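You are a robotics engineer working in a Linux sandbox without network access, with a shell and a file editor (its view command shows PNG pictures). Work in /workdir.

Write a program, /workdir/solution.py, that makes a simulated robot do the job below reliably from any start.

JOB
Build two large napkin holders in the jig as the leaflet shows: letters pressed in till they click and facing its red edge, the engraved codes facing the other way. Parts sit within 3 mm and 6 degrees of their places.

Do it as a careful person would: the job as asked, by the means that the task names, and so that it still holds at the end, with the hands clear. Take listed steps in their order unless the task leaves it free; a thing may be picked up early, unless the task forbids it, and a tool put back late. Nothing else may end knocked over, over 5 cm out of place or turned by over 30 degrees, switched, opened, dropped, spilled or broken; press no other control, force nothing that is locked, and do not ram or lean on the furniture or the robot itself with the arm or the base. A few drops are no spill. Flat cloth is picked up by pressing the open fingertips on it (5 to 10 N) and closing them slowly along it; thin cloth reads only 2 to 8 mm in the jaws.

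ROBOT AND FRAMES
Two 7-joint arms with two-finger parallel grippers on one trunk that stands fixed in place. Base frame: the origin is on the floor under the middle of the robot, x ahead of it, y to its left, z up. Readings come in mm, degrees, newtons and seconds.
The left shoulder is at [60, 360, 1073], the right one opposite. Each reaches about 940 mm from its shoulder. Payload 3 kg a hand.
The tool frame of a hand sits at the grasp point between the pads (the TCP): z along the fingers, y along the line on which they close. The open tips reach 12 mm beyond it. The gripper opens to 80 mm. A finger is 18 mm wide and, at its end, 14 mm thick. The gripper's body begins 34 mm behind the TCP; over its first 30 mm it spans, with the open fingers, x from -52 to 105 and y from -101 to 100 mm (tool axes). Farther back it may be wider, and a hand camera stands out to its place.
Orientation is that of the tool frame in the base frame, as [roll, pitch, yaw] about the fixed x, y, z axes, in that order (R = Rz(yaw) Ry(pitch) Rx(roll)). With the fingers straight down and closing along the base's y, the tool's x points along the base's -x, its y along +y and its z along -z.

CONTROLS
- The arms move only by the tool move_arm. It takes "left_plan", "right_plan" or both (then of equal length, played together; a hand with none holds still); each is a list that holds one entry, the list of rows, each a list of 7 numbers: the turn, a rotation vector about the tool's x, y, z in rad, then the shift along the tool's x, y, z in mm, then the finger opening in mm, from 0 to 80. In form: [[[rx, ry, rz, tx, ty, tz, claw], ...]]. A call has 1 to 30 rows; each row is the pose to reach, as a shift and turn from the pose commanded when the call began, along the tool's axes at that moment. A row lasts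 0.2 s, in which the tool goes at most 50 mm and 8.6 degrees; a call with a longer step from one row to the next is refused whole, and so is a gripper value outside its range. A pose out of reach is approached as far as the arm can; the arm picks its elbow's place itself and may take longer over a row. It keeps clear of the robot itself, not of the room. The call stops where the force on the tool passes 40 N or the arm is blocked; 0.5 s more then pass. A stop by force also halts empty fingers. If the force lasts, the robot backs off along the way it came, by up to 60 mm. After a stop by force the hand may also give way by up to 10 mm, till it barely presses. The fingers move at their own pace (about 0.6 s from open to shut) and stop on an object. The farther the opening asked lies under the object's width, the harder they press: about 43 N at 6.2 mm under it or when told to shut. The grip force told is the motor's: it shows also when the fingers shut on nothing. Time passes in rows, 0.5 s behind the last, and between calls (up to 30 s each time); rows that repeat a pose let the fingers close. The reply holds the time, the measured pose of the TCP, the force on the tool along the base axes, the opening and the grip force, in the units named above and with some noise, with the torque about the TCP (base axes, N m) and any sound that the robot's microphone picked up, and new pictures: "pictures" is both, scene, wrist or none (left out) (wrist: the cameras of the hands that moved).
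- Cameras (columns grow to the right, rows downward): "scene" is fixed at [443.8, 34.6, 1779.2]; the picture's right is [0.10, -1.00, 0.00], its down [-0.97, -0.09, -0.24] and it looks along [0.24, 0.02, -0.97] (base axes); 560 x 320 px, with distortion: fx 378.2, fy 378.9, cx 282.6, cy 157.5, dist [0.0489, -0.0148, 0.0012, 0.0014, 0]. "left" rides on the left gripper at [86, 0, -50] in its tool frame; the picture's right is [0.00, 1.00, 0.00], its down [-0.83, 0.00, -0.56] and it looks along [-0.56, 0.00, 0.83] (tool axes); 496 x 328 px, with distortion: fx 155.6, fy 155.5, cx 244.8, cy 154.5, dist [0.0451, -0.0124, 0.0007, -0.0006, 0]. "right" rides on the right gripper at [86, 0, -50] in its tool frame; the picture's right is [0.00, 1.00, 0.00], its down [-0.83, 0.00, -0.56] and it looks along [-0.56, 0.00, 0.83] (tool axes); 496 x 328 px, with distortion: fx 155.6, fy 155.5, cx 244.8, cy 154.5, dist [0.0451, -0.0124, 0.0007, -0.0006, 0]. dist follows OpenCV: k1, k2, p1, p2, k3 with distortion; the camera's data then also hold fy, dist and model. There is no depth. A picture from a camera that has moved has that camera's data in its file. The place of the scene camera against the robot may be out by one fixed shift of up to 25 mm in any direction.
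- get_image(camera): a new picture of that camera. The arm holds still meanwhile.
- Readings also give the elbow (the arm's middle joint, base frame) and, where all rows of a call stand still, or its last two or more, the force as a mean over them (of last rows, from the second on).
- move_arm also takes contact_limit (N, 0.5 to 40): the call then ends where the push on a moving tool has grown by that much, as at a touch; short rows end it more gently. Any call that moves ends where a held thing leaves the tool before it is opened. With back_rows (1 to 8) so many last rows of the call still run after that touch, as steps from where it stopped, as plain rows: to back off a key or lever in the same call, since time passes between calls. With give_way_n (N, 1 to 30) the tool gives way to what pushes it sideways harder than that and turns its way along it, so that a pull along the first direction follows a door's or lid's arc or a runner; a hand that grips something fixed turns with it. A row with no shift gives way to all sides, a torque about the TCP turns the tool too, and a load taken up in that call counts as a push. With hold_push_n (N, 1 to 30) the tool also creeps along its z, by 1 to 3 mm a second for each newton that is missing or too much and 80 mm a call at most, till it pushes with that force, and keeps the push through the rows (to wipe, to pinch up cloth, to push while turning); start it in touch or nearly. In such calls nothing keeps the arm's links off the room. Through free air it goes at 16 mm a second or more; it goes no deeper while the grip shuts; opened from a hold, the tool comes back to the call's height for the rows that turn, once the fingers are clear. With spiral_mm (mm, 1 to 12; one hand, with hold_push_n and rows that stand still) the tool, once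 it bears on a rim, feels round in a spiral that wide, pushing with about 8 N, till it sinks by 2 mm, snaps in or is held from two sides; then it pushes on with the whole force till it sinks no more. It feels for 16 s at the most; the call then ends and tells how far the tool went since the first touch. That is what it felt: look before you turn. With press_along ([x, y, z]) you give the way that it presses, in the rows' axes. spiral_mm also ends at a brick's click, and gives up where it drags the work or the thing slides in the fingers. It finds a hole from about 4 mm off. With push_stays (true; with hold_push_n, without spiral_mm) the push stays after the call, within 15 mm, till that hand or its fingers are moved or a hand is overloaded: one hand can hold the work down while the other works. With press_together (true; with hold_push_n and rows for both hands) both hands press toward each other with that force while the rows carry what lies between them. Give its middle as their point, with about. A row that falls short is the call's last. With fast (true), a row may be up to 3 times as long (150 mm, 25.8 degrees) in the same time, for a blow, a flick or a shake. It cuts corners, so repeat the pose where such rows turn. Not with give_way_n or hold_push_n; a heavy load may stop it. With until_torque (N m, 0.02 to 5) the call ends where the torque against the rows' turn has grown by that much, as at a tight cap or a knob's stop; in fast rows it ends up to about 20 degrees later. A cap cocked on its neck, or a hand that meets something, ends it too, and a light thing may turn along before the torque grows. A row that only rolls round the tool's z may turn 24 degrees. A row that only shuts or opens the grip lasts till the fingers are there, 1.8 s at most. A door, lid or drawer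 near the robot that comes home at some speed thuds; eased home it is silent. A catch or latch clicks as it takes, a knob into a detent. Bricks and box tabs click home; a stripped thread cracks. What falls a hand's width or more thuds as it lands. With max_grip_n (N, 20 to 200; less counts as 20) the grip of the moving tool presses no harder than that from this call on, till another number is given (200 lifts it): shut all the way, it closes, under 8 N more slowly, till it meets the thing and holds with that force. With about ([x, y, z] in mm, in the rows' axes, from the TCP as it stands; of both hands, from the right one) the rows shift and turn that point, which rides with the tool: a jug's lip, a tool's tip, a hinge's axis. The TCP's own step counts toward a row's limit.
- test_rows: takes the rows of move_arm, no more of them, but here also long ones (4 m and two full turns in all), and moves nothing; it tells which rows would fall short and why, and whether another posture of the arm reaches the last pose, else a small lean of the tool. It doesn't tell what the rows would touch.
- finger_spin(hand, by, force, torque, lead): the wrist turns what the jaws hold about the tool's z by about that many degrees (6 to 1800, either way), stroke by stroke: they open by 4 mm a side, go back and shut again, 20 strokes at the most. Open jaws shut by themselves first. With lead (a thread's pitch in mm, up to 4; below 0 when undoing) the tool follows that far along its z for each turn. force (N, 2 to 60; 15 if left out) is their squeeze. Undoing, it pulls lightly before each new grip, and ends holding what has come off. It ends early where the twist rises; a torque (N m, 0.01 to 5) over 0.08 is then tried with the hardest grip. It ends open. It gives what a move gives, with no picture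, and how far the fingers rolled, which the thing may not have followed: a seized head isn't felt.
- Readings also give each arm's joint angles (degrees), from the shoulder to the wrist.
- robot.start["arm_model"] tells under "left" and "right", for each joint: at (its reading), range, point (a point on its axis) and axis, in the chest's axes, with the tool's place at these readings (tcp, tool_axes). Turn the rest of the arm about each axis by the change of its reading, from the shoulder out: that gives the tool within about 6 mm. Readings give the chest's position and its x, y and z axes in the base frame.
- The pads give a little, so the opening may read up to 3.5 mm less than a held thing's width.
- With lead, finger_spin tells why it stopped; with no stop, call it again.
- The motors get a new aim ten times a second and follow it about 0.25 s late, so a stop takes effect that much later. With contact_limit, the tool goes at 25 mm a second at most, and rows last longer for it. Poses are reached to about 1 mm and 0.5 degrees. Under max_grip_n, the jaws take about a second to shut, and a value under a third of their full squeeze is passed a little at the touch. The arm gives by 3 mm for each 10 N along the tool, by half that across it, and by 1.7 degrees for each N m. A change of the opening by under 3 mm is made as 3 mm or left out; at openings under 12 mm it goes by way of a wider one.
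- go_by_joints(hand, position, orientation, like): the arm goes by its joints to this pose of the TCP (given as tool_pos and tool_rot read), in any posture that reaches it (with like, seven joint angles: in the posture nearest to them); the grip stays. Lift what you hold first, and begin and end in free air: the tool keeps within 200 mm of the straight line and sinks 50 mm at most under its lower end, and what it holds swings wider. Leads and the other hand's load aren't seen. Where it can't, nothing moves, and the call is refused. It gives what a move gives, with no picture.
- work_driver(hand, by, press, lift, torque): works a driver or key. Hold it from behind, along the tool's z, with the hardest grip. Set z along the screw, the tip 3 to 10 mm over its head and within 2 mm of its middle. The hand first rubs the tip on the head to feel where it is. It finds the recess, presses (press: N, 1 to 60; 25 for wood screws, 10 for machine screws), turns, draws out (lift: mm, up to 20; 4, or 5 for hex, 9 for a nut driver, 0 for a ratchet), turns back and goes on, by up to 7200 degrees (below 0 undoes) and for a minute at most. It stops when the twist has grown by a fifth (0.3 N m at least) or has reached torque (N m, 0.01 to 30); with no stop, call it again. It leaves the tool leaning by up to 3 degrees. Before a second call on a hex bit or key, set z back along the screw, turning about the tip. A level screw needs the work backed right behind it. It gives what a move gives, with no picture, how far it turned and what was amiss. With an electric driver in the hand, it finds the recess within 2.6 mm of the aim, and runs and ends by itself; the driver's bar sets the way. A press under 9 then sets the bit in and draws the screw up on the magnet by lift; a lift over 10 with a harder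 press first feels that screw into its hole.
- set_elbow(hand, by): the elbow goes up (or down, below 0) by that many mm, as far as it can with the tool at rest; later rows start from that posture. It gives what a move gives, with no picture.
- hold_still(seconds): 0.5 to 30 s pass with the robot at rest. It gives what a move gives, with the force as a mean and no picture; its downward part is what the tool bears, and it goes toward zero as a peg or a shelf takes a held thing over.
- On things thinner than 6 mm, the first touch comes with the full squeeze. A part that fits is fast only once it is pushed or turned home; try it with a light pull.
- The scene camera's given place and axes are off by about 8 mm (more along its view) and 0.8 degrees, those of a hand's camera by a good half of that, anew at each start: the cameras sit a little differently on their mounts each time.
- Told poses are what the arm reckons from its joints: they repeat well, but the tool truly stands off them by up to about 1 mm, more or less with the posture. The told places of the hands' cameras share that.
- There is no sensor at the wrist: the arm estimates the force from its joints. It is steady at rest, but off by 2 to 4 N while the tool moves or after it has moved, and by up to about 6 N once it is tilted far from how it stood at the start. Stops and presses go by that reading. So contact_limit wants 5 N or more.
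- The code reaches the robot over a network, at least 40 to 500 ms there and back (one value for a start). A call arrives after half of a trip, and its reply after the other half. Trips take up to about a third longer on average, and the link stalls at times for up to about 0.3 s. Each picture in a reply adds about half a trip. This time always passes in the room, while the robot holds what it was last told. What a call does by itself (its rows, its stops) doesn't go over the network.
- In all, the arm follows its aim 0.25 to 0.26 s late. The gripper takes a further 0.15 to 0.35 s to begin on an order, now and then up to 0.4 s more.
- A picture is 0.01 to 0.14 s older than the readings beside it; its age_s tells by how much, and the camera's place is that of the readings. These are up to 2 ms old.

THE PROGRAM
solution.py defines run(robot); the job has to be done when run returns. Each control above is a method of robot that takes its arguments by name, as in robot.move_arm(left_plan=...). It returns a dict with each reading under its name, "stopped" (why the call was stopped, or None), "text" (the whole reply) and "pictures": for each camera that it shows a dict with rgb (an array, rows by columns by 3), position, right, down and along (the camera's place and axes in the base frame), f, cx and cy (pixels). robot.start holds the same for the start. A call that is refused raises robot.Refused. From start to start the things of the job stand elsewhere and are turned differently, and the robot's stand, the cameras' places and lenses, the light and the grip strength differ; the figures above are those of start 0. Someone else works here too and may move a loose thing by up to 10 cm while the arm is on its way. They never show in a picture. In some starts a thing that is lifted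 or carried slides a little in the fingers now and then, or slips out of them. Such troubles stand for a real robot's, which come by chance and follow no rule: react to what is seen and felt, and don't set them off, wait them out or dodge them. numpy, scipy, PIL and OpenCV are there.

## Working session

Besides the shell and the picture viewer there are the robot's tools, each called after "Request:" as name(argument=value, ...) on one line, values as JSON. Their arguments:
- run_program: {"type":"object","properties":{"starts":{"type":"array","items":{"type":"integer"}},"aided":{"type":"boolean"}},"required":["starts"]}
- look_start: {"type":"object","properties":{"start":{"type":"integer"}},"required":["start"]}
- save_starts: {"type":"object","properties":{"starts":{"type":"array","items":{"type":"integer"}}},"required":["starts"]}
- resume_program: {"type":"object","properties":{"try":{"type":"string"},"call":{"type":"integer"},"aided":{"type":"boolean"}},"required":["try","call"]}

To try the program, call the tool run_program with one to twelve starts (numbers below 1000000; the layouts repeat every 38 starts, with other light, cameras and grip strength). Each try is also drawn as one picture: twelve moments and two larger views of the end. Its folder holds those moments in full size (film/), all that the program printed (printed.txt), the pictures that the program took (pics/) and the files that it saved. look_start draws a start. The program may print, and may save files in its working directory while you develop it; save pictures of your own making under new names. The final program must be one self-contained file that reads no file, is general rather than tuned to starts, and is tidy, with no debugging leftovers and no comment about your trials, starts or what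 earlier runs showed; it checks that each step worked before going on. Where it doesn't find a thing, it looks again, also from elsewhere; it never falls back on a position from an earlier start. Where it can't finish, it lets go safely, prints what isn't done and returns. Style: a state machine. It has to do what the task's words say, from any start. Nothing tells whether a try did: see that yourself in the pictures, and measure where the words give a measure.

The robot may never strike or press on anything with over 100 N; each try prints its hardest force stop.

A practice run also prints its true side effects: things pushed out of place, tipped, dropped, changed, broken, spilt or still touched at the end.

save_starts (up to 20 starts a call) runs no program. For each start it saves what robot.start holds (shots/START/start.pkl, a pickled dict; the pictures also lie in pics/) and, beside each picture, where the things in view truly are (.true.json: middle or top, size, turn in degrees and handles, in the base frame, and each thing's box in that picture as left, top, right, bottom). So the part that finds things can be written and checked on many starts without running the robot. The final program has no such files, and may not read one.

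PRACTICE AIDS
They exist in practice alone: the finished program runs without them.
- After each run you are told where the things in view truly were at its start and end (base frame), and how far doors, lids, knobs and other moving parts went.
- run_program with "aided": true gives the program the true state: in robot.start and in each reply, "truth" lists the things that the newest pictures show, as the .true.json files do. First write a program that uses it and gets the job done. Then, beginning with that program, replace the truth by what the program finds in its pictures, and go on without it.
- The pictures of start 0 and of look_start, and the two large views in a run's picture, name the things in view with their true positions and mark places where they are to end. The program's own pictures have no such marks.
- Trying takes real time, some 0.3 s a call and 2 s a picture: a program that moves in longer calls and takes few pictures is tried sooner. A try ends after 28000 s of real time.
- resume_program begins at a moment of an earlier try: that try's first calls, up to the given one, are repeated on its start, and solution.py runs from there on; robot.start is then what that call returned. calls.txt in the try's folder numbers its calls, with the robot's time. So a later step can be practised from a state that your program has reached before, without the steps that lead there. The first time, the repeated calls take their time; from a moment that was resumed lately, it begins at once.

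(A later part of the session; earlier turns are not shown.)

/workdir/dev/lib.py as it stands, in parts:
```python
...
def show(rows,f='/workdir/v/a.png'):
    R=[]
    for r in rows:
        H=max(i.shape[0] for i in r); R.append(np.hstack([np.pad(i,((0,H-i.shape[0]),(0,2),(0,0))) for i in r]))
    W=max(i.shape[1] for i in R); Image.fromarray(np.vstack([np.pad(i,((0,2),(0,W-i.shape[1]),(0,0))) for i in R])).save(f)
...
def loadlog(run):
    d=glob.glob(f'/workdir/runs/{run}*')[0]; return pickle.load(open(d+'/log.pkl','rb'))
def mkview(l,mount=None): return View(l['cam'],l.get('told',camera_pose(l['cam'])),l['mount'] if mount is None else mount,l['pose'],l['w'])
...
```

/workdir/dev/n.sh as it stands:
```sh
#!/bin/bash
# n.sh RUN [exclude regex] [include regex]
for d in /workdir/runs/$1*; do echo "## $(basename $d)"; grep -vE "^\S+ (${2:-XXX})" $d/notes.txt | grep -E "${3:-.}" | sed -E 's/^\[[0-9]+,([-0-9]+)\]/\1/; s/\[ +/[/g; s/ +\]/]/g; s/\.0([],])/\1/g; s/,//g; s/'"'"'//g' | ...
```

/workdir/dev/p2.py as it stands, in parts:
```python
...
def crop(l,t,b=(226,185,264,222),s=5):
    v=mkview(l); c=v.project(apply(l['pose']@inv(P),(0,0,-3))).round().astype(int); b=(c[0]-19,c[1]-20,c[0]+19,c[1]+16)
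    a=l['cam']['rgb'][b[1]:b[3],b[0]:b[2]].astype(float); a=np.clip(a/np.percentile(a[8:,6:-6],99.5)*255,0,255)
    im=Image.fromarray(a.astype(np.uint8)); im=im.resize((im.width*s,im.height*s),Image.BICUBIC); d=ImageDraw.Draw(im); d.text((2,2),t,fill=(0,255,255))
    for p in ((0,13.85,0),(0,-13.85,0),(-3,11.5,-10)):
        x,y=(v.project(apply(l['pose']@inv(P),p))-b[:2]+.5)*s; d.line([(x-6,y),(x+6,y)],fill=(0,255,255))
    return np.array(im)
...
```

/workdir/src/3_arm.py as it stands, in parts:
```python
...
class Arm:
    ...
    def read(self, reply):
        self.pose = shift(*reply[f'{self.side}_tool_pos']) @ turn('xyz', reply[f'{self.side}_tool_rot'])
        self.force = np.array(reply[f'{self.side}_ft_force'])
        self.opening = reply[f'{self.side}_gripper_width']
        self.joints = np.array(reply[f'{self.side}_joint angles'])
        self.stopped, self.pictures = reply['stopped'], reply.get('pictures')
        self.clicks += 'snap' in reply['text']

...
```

Request:
run_program(starts=[2,9,27], aided=true)

```text
start 2: the program ran to its end; ended at 1896 s after 848 calls; force stops 0; side effects: none; picture: runs/064_start2/film.png
truly, at the start (base frame, mm): large slotted foot middle [555.0, 270.0, 758.0], turned -90.0 degrees; large engraved plate middle [645.0, 270.0, 804.0], turned -90.0 degrees; large drilled plate middle [778.0, 270.0, 797.0], turned -90.0 degrees; large slotted foot middle [555.0, -360.0, 758.0], turned -90.0 degrees; large engraved plate middle [645.0, -360.0, 804.0], turned -90.0 degrees; large drilled plate middle [777.0, -360.0, 797.0], turned -90.0 degrees; large letter k middle [626.0, 96.0, 755.0], turned -90.0 degrees; large letter n middle [626.0, 24.0, 755.0], turned -90.0 degrees; large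 digit eight middle [558.0, 60.0, 755.0], turned -90.0 degrees; large digit five middle [558.0, 112.0, 755.0], turned -90.0 degrees; large digit eight middle [558.0, 8.0, 755.0], turned -90.0 degrees; large letter k middle [626.0, -186.0, 755.0], turned -90.0 degrees; large letter n middle [626.0, -114.0, 755.0], turned -90.0 degrees; large digit eight middle [558.0, -98.0, 755.0], turned -90.0 degrees; large digit five middle [558.0, -202.0, 755.0], turned -90.0 degrees; large digit eight middle [558.0, -150.0, 755.0], turned -90.0 degrees
truly, at the end (base frame, mm): large slotted foot middle [555.0, 270.0, 758.0], turned -90.0 degrees; large engraved plate middle [645.0, 270.0, 804.0], turned -90.0 degrees; large drilled plate middle [778.0, 270.0, 797.0], turned -90.0 degrees; large slotted foot middle [555.0, -360.0, 758.0], turned -90.0 degrees; large engraved plate middle [645.0, -360.0, 804.0], turned -90.0 degrees; large drilled plate middle [777.0, -360.0, 797.0], turned -90.0 degrees; large letter k middle [626.0, 96.0, 755.0], turned -90.0 degrees; large letter n middle [626.0, 24.0, 755.0], turned -90.0 degrees; large digit eight middle [558.0, 60.0, 755.0], turned -90.0 degrees; large digit five middle [557.0, 108.0, 755.0], turned -82.0 degrees; large digit eight middle [558.0, 8.0, 755.0], turned -90.0 degrees; large letter k middle [626.0, -186.0, 755.0], turned -90.0 degrees; large letter n middle [626.0, -114.0, 755.0], turned -90.0 degrees; large digit eight middle [558.0, -98.0, 755.0], turned -90.0 degrees; large digit five middle [557.0, -204.0, 755.0], turned -86.0 degrees; large digit eight middle [558.0, -150.0, 755.0], turned -90.0 degrees
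ALL DONE

start 9: the program ran to its end; ended at 1663 s after 868 calls; force stops 0; side effects: none; picture: runs/064_start9/film.png
truly, at the start (base frame, mm): large slotted foot middle [505.0, 220.0, 758.0], turned -90.0 degrees; large engraved plate middle [595.0, 220.0, 804.0], turned -90.0 degrees; large drilled plate middle [728.0, 220.0, 797.0], turned -90.0 degrees; large slotted foot middle [505.0, -410.0, 758.0], turned -90.0 degrees; large engraved plate middle [595.0, -410.0, 804.0], turned -90.0 degrees; large drilled plate middle [728.0, -410.0, 797.0], turned -90.0 degrees; large letter k middle [576.0, 46.0, 755.0], turned -90.0 degrees; large letter n middle [576.0, -26.0, 755.0], turned -90.0 degrees; large digit eight middle [508.0, 10.0, 755.0], turned -90.0 degrees; large digit five middle [508.0, 62.0, 755.0], turned -90.0 degrees; large digit eight middle [508.0, -42.0, 755.0], turned -90.0 degrees; large letter k middle [576.0, -236.0, 755.0], turned -90.0 degrees; large letter n middle [576.0, -164.0, 755.0], turned -90.0 degrees; large digit eight middle [508.0, -148.0, 755.0], turned -90.0 degrees; large digit five middle [508.0, -252.0, 755.0], turned -90.0 degrees; large digit eight middle [508.0, -200.0, 755.0], turned -90.0 degrees
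truly, at the end (base frame, mm): large slotted foot middle [505.0, 220.0, 758.0], turned -90.0 degrees; large engraved plate middle [595.0, 220.0, 804.0], turned -90.0 degrees; large drilled plate middle [728.0, 220.0, 797.0], turned -90.0 degrees; large slotted foot middle [505.0, -410.0, 758.0], turned -90.0 degrees; large engraved plate middle [595.0, -410.0, 804.0], turned -90.0 degrees; large drilled plate middle [728.0, -410.0, 797.0], turned -90.0 degrees; large letter k middle [576.0, 46.0, 755.0], turned -90.0 degrees; large letter n middle [576.0, -26.0, 755.0], turned -90.0 degrees; large digit eight middle [508.0, 10.0, 755.0], turned -90.0 degrees; large digit five middle [505.0, 57.0, 755.0], turned -83.0 degrees; large digit eight middle [508.0, -42.0, 755.0], turned -90.0 degrees; large letter k middle [576.0, -236.0, 755.0], turned -90.0 degrees; large letter n middle [576.0, -164.0, 755.0], turned -90.0 degrees; large digit eight middle [508.0, -148.0, 755.0], turned -90.0 degrees; large digit five middle [507.0, -255.0, 755.0], turned -82.0 degrees; large digit eight middle [508.0, -200.0, 755.0], turned -90.0 degrees
ALL DONE

start 27: the program ran to its end; ended at 1559 s after 858 calls; force stops 0; side effects: none; picture: runs/064_start27/film.png
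truly, at the start (base frame, mm): large slotted foot middle [555.0, 320.0, 758.0], turned -90.0 degrees; large engraved plate middle [645.0, 320.0, 804.0], turned -90.0 degrees; large drilled plate middle [778.0, 320.0, 797.0], turned -90.0 degrees; large slotted foot middle [555.0, -310.0, 758.0], turned -90.0 degrees; large engraved plate middle [645.0, -310.0, 804.0], turned -90.0 degrees; large drilled plate middle [777.0, -310.0, 797.0], turned -90.0 degrees; large letter k middle [626.0, 146.0, 755.0], turned -90.0 degrees; large letter n middle [626.0, 74.0, 755.0], turned -90.0 degrees; large digit eight middle [558.0, 110.0, 755.0], turned -90.0 degrees; large digit five middle [558.0, 162.0, 755.0], turned -90.0 degrees; large digit eight middle [558.0, 58.0, 755.0], turned -90.0 degrees; large letter k middle [626.0, -136.0, 755.0], turned -90.0 degrees; large letter n middle [626.0, -64.0, 755.0], turned -90.0 degrees; large digit eight middle [558.0, -48.0, 755.0], turned -90.0 degrees; large digit five middle [558.0, -152.0, 755.0], turned -90.0 degrees; large digit eight middle [558.0, -100.0, 755.0], turned -90.0 degrees
truly, at the end (base frame, mm): large slotted foot middle [555.0, 320.0, 758.0], turned -90.0 degrees; large engraved plate middle [645.0, 320.0, 804.0], turned -90.0 degrees; large drilled plate middle [778.0, 320.0, 797.0], turned -90.0 degrees; large slotted foot middle [555.0, -310.0, 758.0], turned -90.0 degrees; large engraved plate middle [645.0, -310.0, 804.0], turned -90.0 degrees; large drilled plate middle [777.0, -310.0, 797.0], turned -90.0 degrees; large letter k middle [626.0, 146.0, 755.0], turned -90.0 degrees; large letter n middle [626.0, 74.0, 755.0], turned -90.0 degrees; large digit eight middle [558.0, 110.0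, 755.0], turned -90.0 degrees; large digit five middle [557.0, 159.0, 755.0], turned -85.0 degrees; large digit eight middle [558.0, 58.0, 755.0], turned -90.0 degrees; large letter k middle [626.0, -136.0, 755.0], turned -90.0 degrees; large letter n middle [626.0, -64.0, 755.0], turned -90.0 degrees; large digit eight middle [558.0, -48.0, 755.0], turned -90.0 degrees; large digit five middle [560.0, -152.0, 755.0], turned -92.0 degrees; large digit eight middle [558.0, -100.0, 755.0], turned -90.0 degrees
ALL DONE
```

```bash
cd /workdir && W=170 dev/n.sh 064 XXX '\] C '
```

```text
## 064_start2
19 C 5/3.1 17.6/20.5 17.6/20.2 [0.2 -0. 0.89] [(-90 90)] [-0. 0. -0. 0.3] [(-90 1)] 
25 C 5/3.1 17.6/20.2 17.6/20.3 [0. 0. 0.9] [(-88 90)] [0. 0. 0. -0.1] [(-91 2)] 
31 C 5/3.1 17.6/20.6 17.6/20.5 [0. 0.2 0.9] [(-89 89)] [0. 0. 0. -0.2] [(-90 2)] 
37 C 5/3.1 17.6/20.4 17.6/20.6 [0.2 0. 0.9] [(-90 90)] [0. 0. -0. 0.1] [(-90 1)] 
43 C 5/2.7 17.7/20.8 17.6/21.1 [-0.2 0.2 0.89] [(-86 88)] [0. 0. 0. -0.6] [(-89 4)] 
49 C 5/2.7 17.6/19.6 17.6/20.0 [-0.2 -0.2 0.89] [(-86 88)] [0. 0. 0. -0.3] [(-88 5)] 
55 C 5/2.7 17.6/21.1 17.6/20.8 [-0.2 0. 0.9] [(-88 89)] [0. 0. 0. -0.2] [(-88 3)] 
61 C 5/2.7 17.6/20.3 17.6/19.9 [-0. 0.2 0.9] [(-89 89)] [0. 0. 0. -0.3] [(-87 1)] 
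67 C 5/2.3 17.6/20.5 17.6/20.5 [0.2 0.2 0.9] [(-91 90)] [0. 0. 0. -0.1] [(-86 1)] 
73 C 5/2.3 17.6/20.2 17.6/21.2 [-0.2 0.2 0.89] [(-87 87)] [0. 0. 0. -0.6] [(-85 4)] 
79 C 5/2.3 17.6/19.7 17.6/20.3 [-0.2 0. 0.91] [(-88 89)] [0. 0. 0. -0.2] [(-84 3)] 
85 C 5/2.3 17.6/19.8 17.6/20.5 [-0. -0. 0.91] [(-89 89)] [0. 0. 0. -0.1] [(-83 1)] 
104 C 5l/3.0 17.6/20.5 17.6/20.9 [0.4 0.6 0.9] [(-91 90)] [0. 0. 0. -0.2] [(-89 1)] 
110 C 5l/3.0 17.6/20.3 17.6/20.0 [0.2 0.4 0.91] [(-90 90)] [0. 0. 0. -0.1] [(-88 0)] 
116 C 5l/3.0 17.6/20.0 17.6/19.6 [0.2 0.6 0.91] [(-90 90)] [0. 0. 0. -0.4] [(-88 0)] 
122 C 5l/3.0 17.6/20.1 17.6/20.2 [0.2 0.4 0.91] [(-90 90)] [0. 0. 0. -0.2] [(-88 0)] 
128 C 5l/2.6 17.6/20.3 17.6/19.9 [0.2 0.8 0.9] [(-90 90)] [0. -0. 0. -0.4] [(-88 0)] 
134 C 5l/2.6 17.6/20.6 17.6/20.8 [0.2 0.4 0.91] [(-90 90)] [0. 0. 0. -0.1] [(-88 0)] 
140 C 5l/2.6 17.6/20.8 17.6/20.3 [0.2 0.4 0.9] [(-90 90)] [0. 0. 0. -0.1] [(-88 0)] 
146 C 5l/2.6 17.6/20.6 17.6/20.7 [0.2 0.4 0.91] [(-90 90)] [0. 0. -0. 0.] [(-88 0)] 
152 C 5l/2.2 17.6/20.5 17.6/20.6 [0.2 0.6 0.91] [(-90 90)] [0. -0. 0. -0.3] [(-88 0)] 
158 C 5l/2.2 17.6/20.6 17.6/19.9 [0.2 0.6 0.91] [(-90 90)] [0. 0. 0. -0.3] [(-88 0)] 
164 C 5l/2.2 17.6/20.3 17.6/19.9 [0.2 0.4 0.91] [(-90 90)] [0. 0. 0. -0.1] [(-88 1)] 
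170 C 5l/2.2 17.6/20.2 17.6/20.5 [0. 0.4 0.9] [(-89 90)] [0. -0. 0. -0.5] [(-86 1)] 
## 064_start27
19 C 5/3.1 17.6/20.2 17.6/19.8 [0.2 -0.6 0.91] [(-90 90)] [-0. -0. -0. 0.9] [(-90 1)] 
25 C 5/3.1 17.6/20.5 17.6/20.5 [0.4 -0.4 0.91] [(-91 90)] [-0. -0. -0. 0.9] [(-89 1)] 
31 C 5/3.1 17.6/20.2 17.6/19.9 [0.2 -0.4 0.9] [(-90 90)] [0. 0. -0. 0.6] [(-89 0)] 
37 C 5/3.1 17.6/19.8 17.6/19.7 [0.2 -0.2 0.91] [(-91 90)] [-0. 0. -0. 0.4] [(-89 0)] 
43 C 5/2.7 17.6/20.5 17.6/20.4 [0.2 -0.8 0.9] [(-90 90)] [0. 0. -0. 1.] [(-89 0)] 
49 C 5/2.7 17.6/20.5 17.6/20.8 [0.2 -0.4 0.9] [(-90 90)] [0. 0. -0. 0.6] [(-89 0)] 
55 C 5/2.7 17.6/19.5 17.6/19.2 [0. -0.6 0.9] [(-89 89)] [0. 0. -0. 0.6] [(-89 2)] 
61 C 5/2.7 17.6/20.5 17.6/20.0 [0. -0.6 0.9] [(-89 89)] [0. 0. -0. 0.6] [(-88 1)] 
67 C 5/2.3 17.6/20.5 17.6/20.6 [-0.2 -0.8 0.9] [(-87 88)] [0. 0. -0. 0.5] [(-88 4)] 
73 C 5/2.3 17.6/20.3 17.6/20.3 [0. -0.6 0.9] [(-88 88)] [0. 0. -0. 0.4] [(-87 3)] 
79 C 5/2.3 17.6/19.6 17.6/20.2 [0. -0.8 0.89] [(-89 89)] [0. 0. -0. 0.7] [(-86 1)] 
85 C 5/2.3 17.6/20.2 17.6/20.7 [0. -0.4 0.91] [(-88 89)] [0. 0. -0. 0.2] [(-85 2)] 
104 C 5l/3.0 17.6/20.3 17.6/20.1 [0.2 0.2 0.89] [(-91 90)] [0. 0. 0. -0.] [(-89 1)] 
110 C 5l/3.0 17.6/20.2 17.6/20.1 [0.2 0.6 0.89] [(-90 90)] [0. 0. 0. -0.3] [(-89 0)] 
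116 C 5l/3.0 17.6/19.4 17.6/19.4 [0.2 0.2 0.89] [(-90 90)] [0. -0. -0. 0.] [(-90 0)] 
122 C 5l/3.0 17.6/19.8 17.6/20.1 [0. -0.4 0.89] [(-89 90)] [0. -0. -0. 0.3] [(-90 1)] 
128 C 5l/2.6 17.6/19.9 17.6/20.0 [0.2 0.2 0.88] [(-91 91)] [0. -0. -0. 0.1] [(-90 1)] 
134 C 5l/2.6 17.6/19.8 17.6/19.7 [0.2 0.4 0.89] [(-90 90)] [0. 0. 0. -0.2] [(-89 1)] 
140 C 5l/2.6 17.6/20.8 17.6/20.1 [0.2 0.2 0.89] [(-90 90)] [0. -0. 0. -0.1] [(-89 0)] 
146 C 5l/2.6 17.6/21.2 17.6/20.8 [0.2 -0. 0.89] [(-90 90)] [0. 0. -0. 0.2] [(-89 1)] 
152 C 5l/2.2 17.6/21.5 17.6/20.4 [0. 0.6 0.88] [(-90 90)] [0. 0. 0. -0.4] [(-90 0)] 
158 C 5l/2.2 17.6/20.3 17.6/19.9 [0. 0.2 0.89] [(-88 89)] [0. -0. 0. -0.2] [(-91 1)] 
164 C 5l/2.2 17.6/20.4 17.6/20.6 [0. 0.6 0.89] [(-90 90)] [0. 0. 0. -0.5] [(-92 0)] 
170 C 5l/2.2 17.6/20.2 17.6/19.8 [0.2 0.2 0.88] [(-90 90)] [0. 0. 0. -0.2] [(-92 0)] 
## 064_start9
19 C 5/3.1 17.7/19.6 17.7/19.0 [0.2 0. 0.91] [(-91 91)] [-0. 0. -0. 0.3] [(-89 1)] 
25 C 5/3.1 17.7/19.9 17.7/19.8 [0.2 -0.2 0.9] [(-91 91)] [-0. -0. -0. 0.4] [(-87 1)] 
31 C 5/3.1 17.7/20.2 17.7/19.8 [0.2 -0.2 0.9] [(-91 90)] [-0. 0. -0. 0.4] [(-85 1)] 
37 C 5/3.1 17.7/20.0 17.7/19.5 [0.2 0. 0.9] [(-91 90)] [0. 0. -0. 0.2] [(-85 1)] 
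43 C 5/2.7 17.7/19.7 17.4/19.7 [0.4 0. 0.91] [(-91 90)] [-0. 0. -0. 0.2] [(-84 1)] 
49 C 5/2.7 17.4/20.3 17.4/20.3 [0.2 0.2 0.9] [(-91 90)] [-0. 0. -0. 0.2] [(-83 1)] 
55 C 5/2.7 17.4/20.3 17.7/20.9 [0.2 0.2 0.9] [(-90 90)] [0. 0. 0. -0.] [(-84 0)] 
61 C 5/2.7 17.7/18.7 17.7/18.9 [0.2 0.4 0.9] [(-91 90)] [0. 0. 0. -0.1] [(-84 1)] 
67 C 5/2.3 17.7/19.2 17.7/18.6 [0.4 0.4 0.9] [(-91 90)] [-0. 0. 0. -0.1] [(-84 1)] 
73 C 5/2.3 17.7/19.9 17.7/19.6 [0.2 0. 0.9] [(-91 91)] [-0. -0. -0. 0.2] [(-84 1)] 
79 C 5/2.3 17.7/20.1 17.7/20.0 [0. 0. 0.9] [(-89 90)] [0. 0. -0. 0.1] [(-83 1)] 
85 C 5/2.3 17.7/19.0 17.7/18.9 [0.4 0.2 0.9] [(-91 90)] [0. 0. 0. -0.1] [(-83 1)] 
104 C 5l/3.0 17.7/19.5 17.7/19.7 [0.6 -0.2 0.9] [(-91 90)] [-0. -0. -0. 0.5] [(-89 1)] 
110 C 5l/3.0 17.7/19.9 17.7/20.0 [0.4 -0.4 0.91] [(-90 90)] [0. -0. -0. 0.6] [(-89 0)] 
116 C 5l/3.0 17.7/20.1 17.7/20.1 [0.2 -0.6 0.91] [(-89 89)] [0. 0. -0. 0.5] [(-88 2)] 
122 C 5l/3.0 17.7/19.5 17.7/19.7 [0.2 -0.6 0.91] [(-89 89)] [0. 0. -0. 0.5] [(-87 1)] 
128 C 5l/2.6 17.7/19.6 17.7/19.2 [0.4 -0.4 0.9] [(-89 89)] [0. 0. -0. 0.5] [(-86 1)] 
134 C 5l/2.6 17.7/18.9 17.7/18.8 [0.4 -0.2 0.9] [(-90 90)] [-0. -0. -0. 0.5] [(-87 0)] 
140 C 5l/2.6 17.7/19.9 17.7/20.3 [0.4 -0.6 0.9] [(-90 90)] [0. -0. -0. 0.8] [(-86 1)] 
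146 C 5l/2.6 17.7/20.1 17.7/19.9 [0.4 -0.4 0.91] [(-90 90)] [0. 0. -0. 0.5] [(-86 0)] 
152 C 5l/2.2 17.7/20.0 17.7/19.9 [0.4 -0.4 0.91] [(-90 90)] [0. -0. -0. 0.8] [(-86 0)] 
158 C 5l/2.2 17.7/18.9 17.7/18.3 [0. -0.4 0.91] [(-88 89)] [0. 0. -0. 0.3] [(-84 2)] 
164 C 5l/2.2 17.7/20.0 17.7/19.1 [0.2 -0.6 0.9] [(-89 89)] [0. 0. -0. 0.5] [(-82 2)] 
170 C 5l/2.2 17.7/18.8 17.7/19.2 [0.2 -0.4 0.91] [(-89 90)] [0. 0. -0. 0.4] [(-82 1)] 
```

```bash
cd /workdir && W=230 dev/n.sh 057_start27 XXX | awk '/== l0/,/== dismiss0/' | grep -vE "^\S+ (q|end|before|touch|grip|settle)" | head -90
```

```text
50 == l0
52 left 8 [1.12 0.92 -0.11 -0.12 0.01 0.23] 0.93 0.96
53 in hand [0. -0. 0. -0. 0. 1.] 1.00
54 in hand [0. -0. 0. -0. 0. 1.02] 1.00
55 in hand [0. -0. -0. 0. 0. 0.] 0.00
55 plate [-0.2 0.34 -0.11 -0.01 0.41 0.81] 9 0.68
56 plate [1.69 0.4 -0.18 -0.01 0.42 2.78] 9 0.58
57 in hand [0. 0. 0. -0. 0. 0.] 0.00 17.90
57 plate [0.97 0.25 -0.15 -0.01 0.37 1.96] 10 0.55
59 plate [-0.25 -0.18 -0.27 -0.07 0.46 0.61] 4 0.53
59 now [-0.16 0.12 4.95] [-0.04 -0.13 6.24] 17.90 [-0.9 -0.2 -0.8] hand [0. -0. 1.02] helper [0.2 0. -0.1] 14.40 [-0.1 0.2 0.4]
59 push 2 4 8 10 12 14 w -3.50 click 
60 plate [0.61 -0.2 -0.04 0.08 0.33 0.42] 1 0.35
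60 now [0.04 -0.28 1.35] [-0.05 -0.19 3.01] 17.60 [-13.5 2.7 1.2] hand [-0. -0. 1.51] helper [1.3 -0.6 0.2] 14.80 [4.3 -0.5 -0.3]
61 == r0
63 right 8 [1.3 0.83 -0.36 -0.11 -0.06 0.26] 0.91 0.88
64 in hand [-0. -0. 0. -0. -0. 1.08] 1.00
65 in hand [-0. -0. 0. -0. -0. 1.12] 1.00
66 in hand [0. -0. -0. -0. -0. 0.72] 0.10
66 plate [-0.09 0.27 -0.11 -0.02 0.43 1.06] 7 0.66
67 in hand [0. -0. 0. -0. -0. 0.] 0.00 17.60
67 plate [-0.15 0.24 -0.1 -0.01 0.36 1.2] 7 0.65
69 plate [0.63 0.03 -0.18 0.53 0.79 0.56] 3 0.53
69 now [0.6 0.36 5.36] [0.09 0.04 6.07] 17.60 [-0.2 2. -1.6] hand [0. -0. 1.05] helper [0.1 -0.1 0.1] 14.40 [1.2 -0.2 0.3]
69 push 4 5 8 11 14 14 18 w -5.00 click 
70 plate [0.28 0.11 -0.14 -0.22 -0.47 -0.56] 0 0.20
70 now [1.02 0.05 1.95] [1.24 0.92 3.74] 17.20 [-17.9 4. 2.2] hand [-0. -0. 1.45] helper [2. -0.9 1.3] 14.80 [7. -0.6 1.4]
71 == 50
73 5 [1.1 0.65 -0.26 0.28 0.12 -0.57] 0.89 0.92
74 in hand [0. 0. 0. 0. -0. 0.54] 1.00
75 in hand [0. 0. 0. 0. -0. 0.56] 1.00
75 ! move_arm heard: thud
76 in hand [-0. -0. -0. 0. 0. 0.] 0.00
76 plate [-0.2 0.13 -0.12 -0.13 0.23 0.78] 5 0.68
77 CHAR FAILED 5 the left hand does not hold the 5
77 == K0
79 K [0.69 0.33 -0.24 -0.27 -0.13 0.2] 0.97 0.99
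80 in hand [-0.01 0. 0.02 -0. -0.89 0.01] 0.98
81 in hand [0. -0. -0.07 -0.01 -0.78 0.] 0.82
82 in hand [-0. 0. -0.17 -0.01 -0.86 0.] 0.84
82 plate [-0.61 0.03 -0.11 -0.24 -0.32 0.73] 3 0.89
83 in hand [-0. 0. -0.01 0.02 -0.82 0.] 0.83 25.40
83 plate [0.08 -0.04 -0.07 -0.28 -0.21 0.79] 3 0.58
85 plate [-0.24 -0.67 -0.09 -0.39 -0.21 0.39] 2 0.60
85 now [-0.13 0.26 5.58] [0.04 0.22 6.3] 25.40 [-0.3 0.8 -0.4] hand [0.03 -0.86 0.01] helper [-0.1 -0.2 0.5] 14.40 [0.4 0.6 0.3]
85 push 2 4 8 10 12 14 14 w -5.00 click 
86 plate [-3.23 -0.72 -0.11 0.35 -0.19 -2.38] 3 0.62
86 now [0.26 0.46 -0.22] [-0.34 0.22 4.27] 25.40 [-14.3 2.1 4.6] hand [-0.09 -0.41 0.] helper [3.1 -1.9 1.2] 15.60 [9.6 0.5 -0.9]
87 == N0
89 N [0.48 0.53 -0.06 0.05 -0.08 0.05] 0.99 0.99
90 in hand [-0. 0. -0.32 -0.08 -0.6 0.02] 0.73
91 in hand [0. 0. -0.31 -0.07 -0.51 0.02] 0.67
92 in hand [-0. 0. -0.06 -0.16 -0.64 0.01] 0.59
92 plate [0.04 -0.42 0.05 -0.74 0.05 0.27] 2 0.86
93 in hand [-0.01 0. -0.05 -0.16 -0.78 0.01] 0.59 37.40
93 plate [0.56 -0.12 -0.07 -0.13 0.2 1.04] 1 0.78
95 plate [0.17 0.02 -0.22 0.11 0.46 0.78] 1 0.69
95 now [-0.21 -0.09 6.29] [-0.47 -0.34 6.63] 37.40 [-2.4 0. 0.5] hand [-0.07 -0.7 0.02] helper [0.2 0. -0.1] 14.40 [0. -0.2 0.4]
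96 hung 3.20 0.00 [(eight [729 79 785] -91 90)]
96 push 1 4 6 8 10 12 14 15 w -6.00 click 
97 plate [3.25 -0.43 -0.11 -0.64 0.2 1.47] 0 0.25
97 now [1.15 18.66 1.26] [1.65 18.68 -0.38] 0.00 [-14.9 2.7 5.8] hand [-1.61 6.05 -0.] helper [4. -2.2 0.4] 15.60 [10.6 -0.8 -0.2]
98 == dismiss0
```

```bash
cd /workdir && cat > dev/v1.py <<'E'
exec(open('/workdir/dev/lib.py').read())
L=loadlog(sys.argv[1]); ims=[]
for i in map(int,sys.argv[2].split(',')):
    v=mkview(L[i]); im=Image.fromarray(np.clip(v.rgb*255*1.2,0,255).astype(np.uint8))
    if len(sys.argv)>3: im=im.crop(tuple(map(int,sys.argv[3].split(','))))
    s=int(sys.argv[4]) if len(sys.argv)>4 else 1
    ims.append(np.array(im.resize((im.width*s,im.height*s),Image.BICUBIC)))
n=max(1,1500//ims[0].shape[1]); show([ims[k:k+n] for k in range(0,len(ims),n)])
E
python3 dev/v1.py 057_start27 67,69,93,95 120,60,370,260 3
```

```text
(no output)
```

View /workdir/v/a.png

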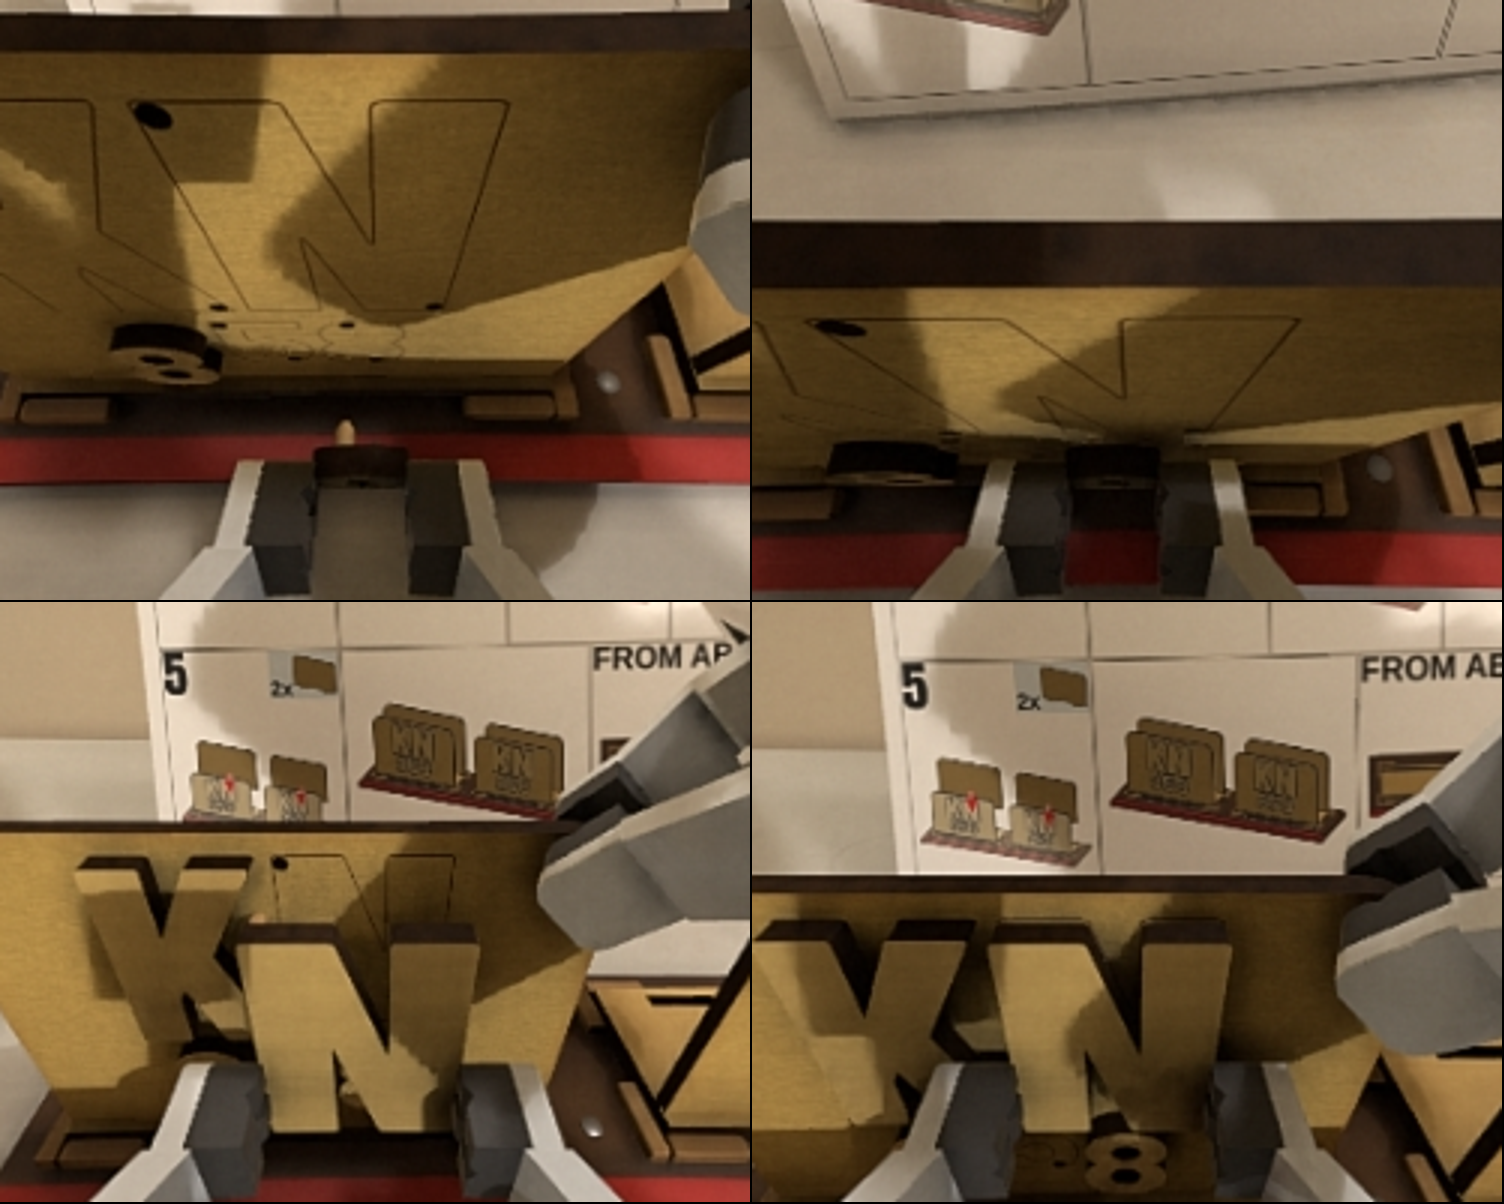

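```bash
cd /workdir && W=170 dev/n.sh 063_start1 XXX '\] C |!' ; W=170 dev/n.sh 062_start1 XXX '\] C |!' | head -60
```

```text
## 063_start1
15 C low FAILED not found
21 C top 17.9/16.4 17.9/15.9 [-0. 0. 0.92] [(-90 90)] [0. -0. -0. 0.2] [(-90 0)] 
26 ! go_by_joints heard: thud | stopped (left hand): the held thing left the tool; the commanded pose is now the measured one
26 C top FAILED the left arm was stopped (stopped (left hand): the held thing left the tool; the commanded pose is now the measured one)
32 C Nf 37.6/15.5 37.6/15.3 [-0.35 0.14 -0.32] [(-90 90)] [-0.3 0.1 -0.2 0.] [(-90 0)] 
38 C Nf 37.6/14.8 37.6/15.1 [0.06 0.07 -0.25] [(-90 90)] [-0.1 0. -0.2 0.] [(-90 0)] 
43 C Nf FAILED it found no way there; nothing moved
43 ! move_arm heard: thud
58 C low FAILED not found
64 C top 17.9/15.5 17.2/16.3 [2.8 -0.6 0.91] [(-94 92)] [0. -0. -0. 1.1] [(-109 5)] 
70 C top 17.9/16.5 17.9/16.5 [0. 0.8 0.89] [(-90 90)] [0. -0. -0. -0.2] [(-102 0)] 
76 C top 17.9/16.2 17.9/16.6 [0. 0.8 0.9] [(-90 90)] [0. -0. -0. -0.4] [(-102 0)] 
82 C Ng 37.4/26.0 37.4/25.8 [0.32 0.11 0.79] [(-90 90)] [0.1 0. 0.5 0.] [(-90 0)] 
88 C Ng 38.4/1.1 38.4/2.1 [-0.45 0.22 0.76] [(-90 90)] [-0.6 0.1 0.4 0.] [(-90 0)] 
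94 C Ng 38.5/0.5 37.4/0.1 [-0.62 0.03 2.96] [] [-1.6 0.6 -2.2 0.] [] LOST
## 062_start1
19 C 5A 18.4/1.3 18.4/0.9 18.4/1.2 18.4/1.7 18.4/1.3 18.4/2.2 [0.4 0.8 0.9] [(-91 90)] [0. -0. 0. -0.4] [(-89 1)] 
25 C 5A 18.4/1.4 18.4/1.9 18.4/2.0 18.4/1.1 18.4/1.1 18.4/1.0 [0.4 1. 0.89] [(-90 86)] [0. -0. 0. -0.9] [(-89 4)] 
31 C 5A 18.4/1.8 18.4/1.0 18.4/1.3 18.4/1.4 18.4/1.5 18.4/1.0 [0.2 0.4 0.9] [(-90 90)] [0. -0. 0. -0.2] [(-90 0)] 
37 C 5A 18.0/0.1 18.0/0.0 18.0/0.1 18.0/0.1 18.0/0.1 18.0/0.2 [-1.2 -1.6 0.06] [] [0. -0. -0. 1.9] [] LOST
41 ! move_arm stopped in row 6 (left hand): the force on the tool passed its limit at 40 N (the readings are from after the stop); the commanded pose is now the measured 
41 C Ng FAILED the left arm did not get to its pose (stopped in row 6 (left hand): the force on the tool passed its limit at 40 N (the readings are from after the stop); 
60 C 5C 17.9/16.5 17.9/16.6 17.9/16.4 17.9/16.3 17.9/15.9 17.9/16.6 [2.6 -1.2 0.9] [(-90 93)] [-0. -0. -0. 1.7] [(-98 3)] 
63 ! move_arm stopped in row 1 (right hand): the force on the tool passed its limit at 40 N (the readings are from after the stop); the commanded pose is now the measured
66 C 5C 0.0/0.1 0.0/0.1 0.0/0.0 0.0/0.0 0.0/0.1 0.0/0.0 [-2.4 -3. 0.12] [] [0. 0. 0. 0.] [] LOST
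70 ! move_arm the right wrist leant on something up to 46 N | stopped in row 6 (right hand): the arm was blocked; the commanded pose is now the measured one
70 C Nf FAILED the right arm did not get to its pose (stopped in row 6 (right hand): the arm was blocked; the commanded pose is now the measured one)
70 ! move_arm the right wrist leant on something up to 12 N
70 ! move_arm the right wrist leant on something up to 10 N
## 062_start13
17 ! move_arm left hand out of reach approached as far as the arm can: row 4 (row 4: the arm is stretched; short by 8.0 mm and 0.0 degrees)
17 ! move_arm left hand out of reach approached as far as the arm can: row 1 (row 1: the arm is stretched; short by 6.0 mm and 0.0 degrees)
19 C 5A 18.5/2.1 18.5/1.1 18.5/1.4 18.5/1.6 18.5/1.1 18.5/1.5 [0. 0.4 0.9] [(-91 90)] [-0. 0. 0. -0.2] [(-90 1)] 
23 ! move_arm left hand out of reach approached as far as the arm can: row 4 (row 4: the arm is stretched; short by 7.0 mm and 0.0 degrees)
23 ! move_arm left hand out of reach approached as far as the arm can: row 1 (row 1: the arm is stretched; short by 5.0 mm and 0.0 degrees)
25 C 5A 18.5/1.7 18.5/1.4 18.5/1.6 18.5/1.8 18.5/1.3 18.5/1.5 [0. 0.4 0.9] [(-91 90)] [0. 0. 0. -0.1] [(-90 1)] 
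29 ! move_arm left hand out of reach approached as far as the arm can: row 4 (row 4: the arm is stretched; short by 6.0 mm and 0.0 degrees)
31 C 5A 18.5/1.4 18.5/1.6 18.5/1.3 18.5/1.5 18.5/0.9 18.5/1.3 [0. 0.4 0.89] [(-91 90)] [0. 0. 0. -0.3] [(-89 0)] 
35 ! move_arm left hand out of reach approached as far as the arm can: row 4 (row 4: the arm is stretched; short by 6.0 mm and 0.0 degrees)
```

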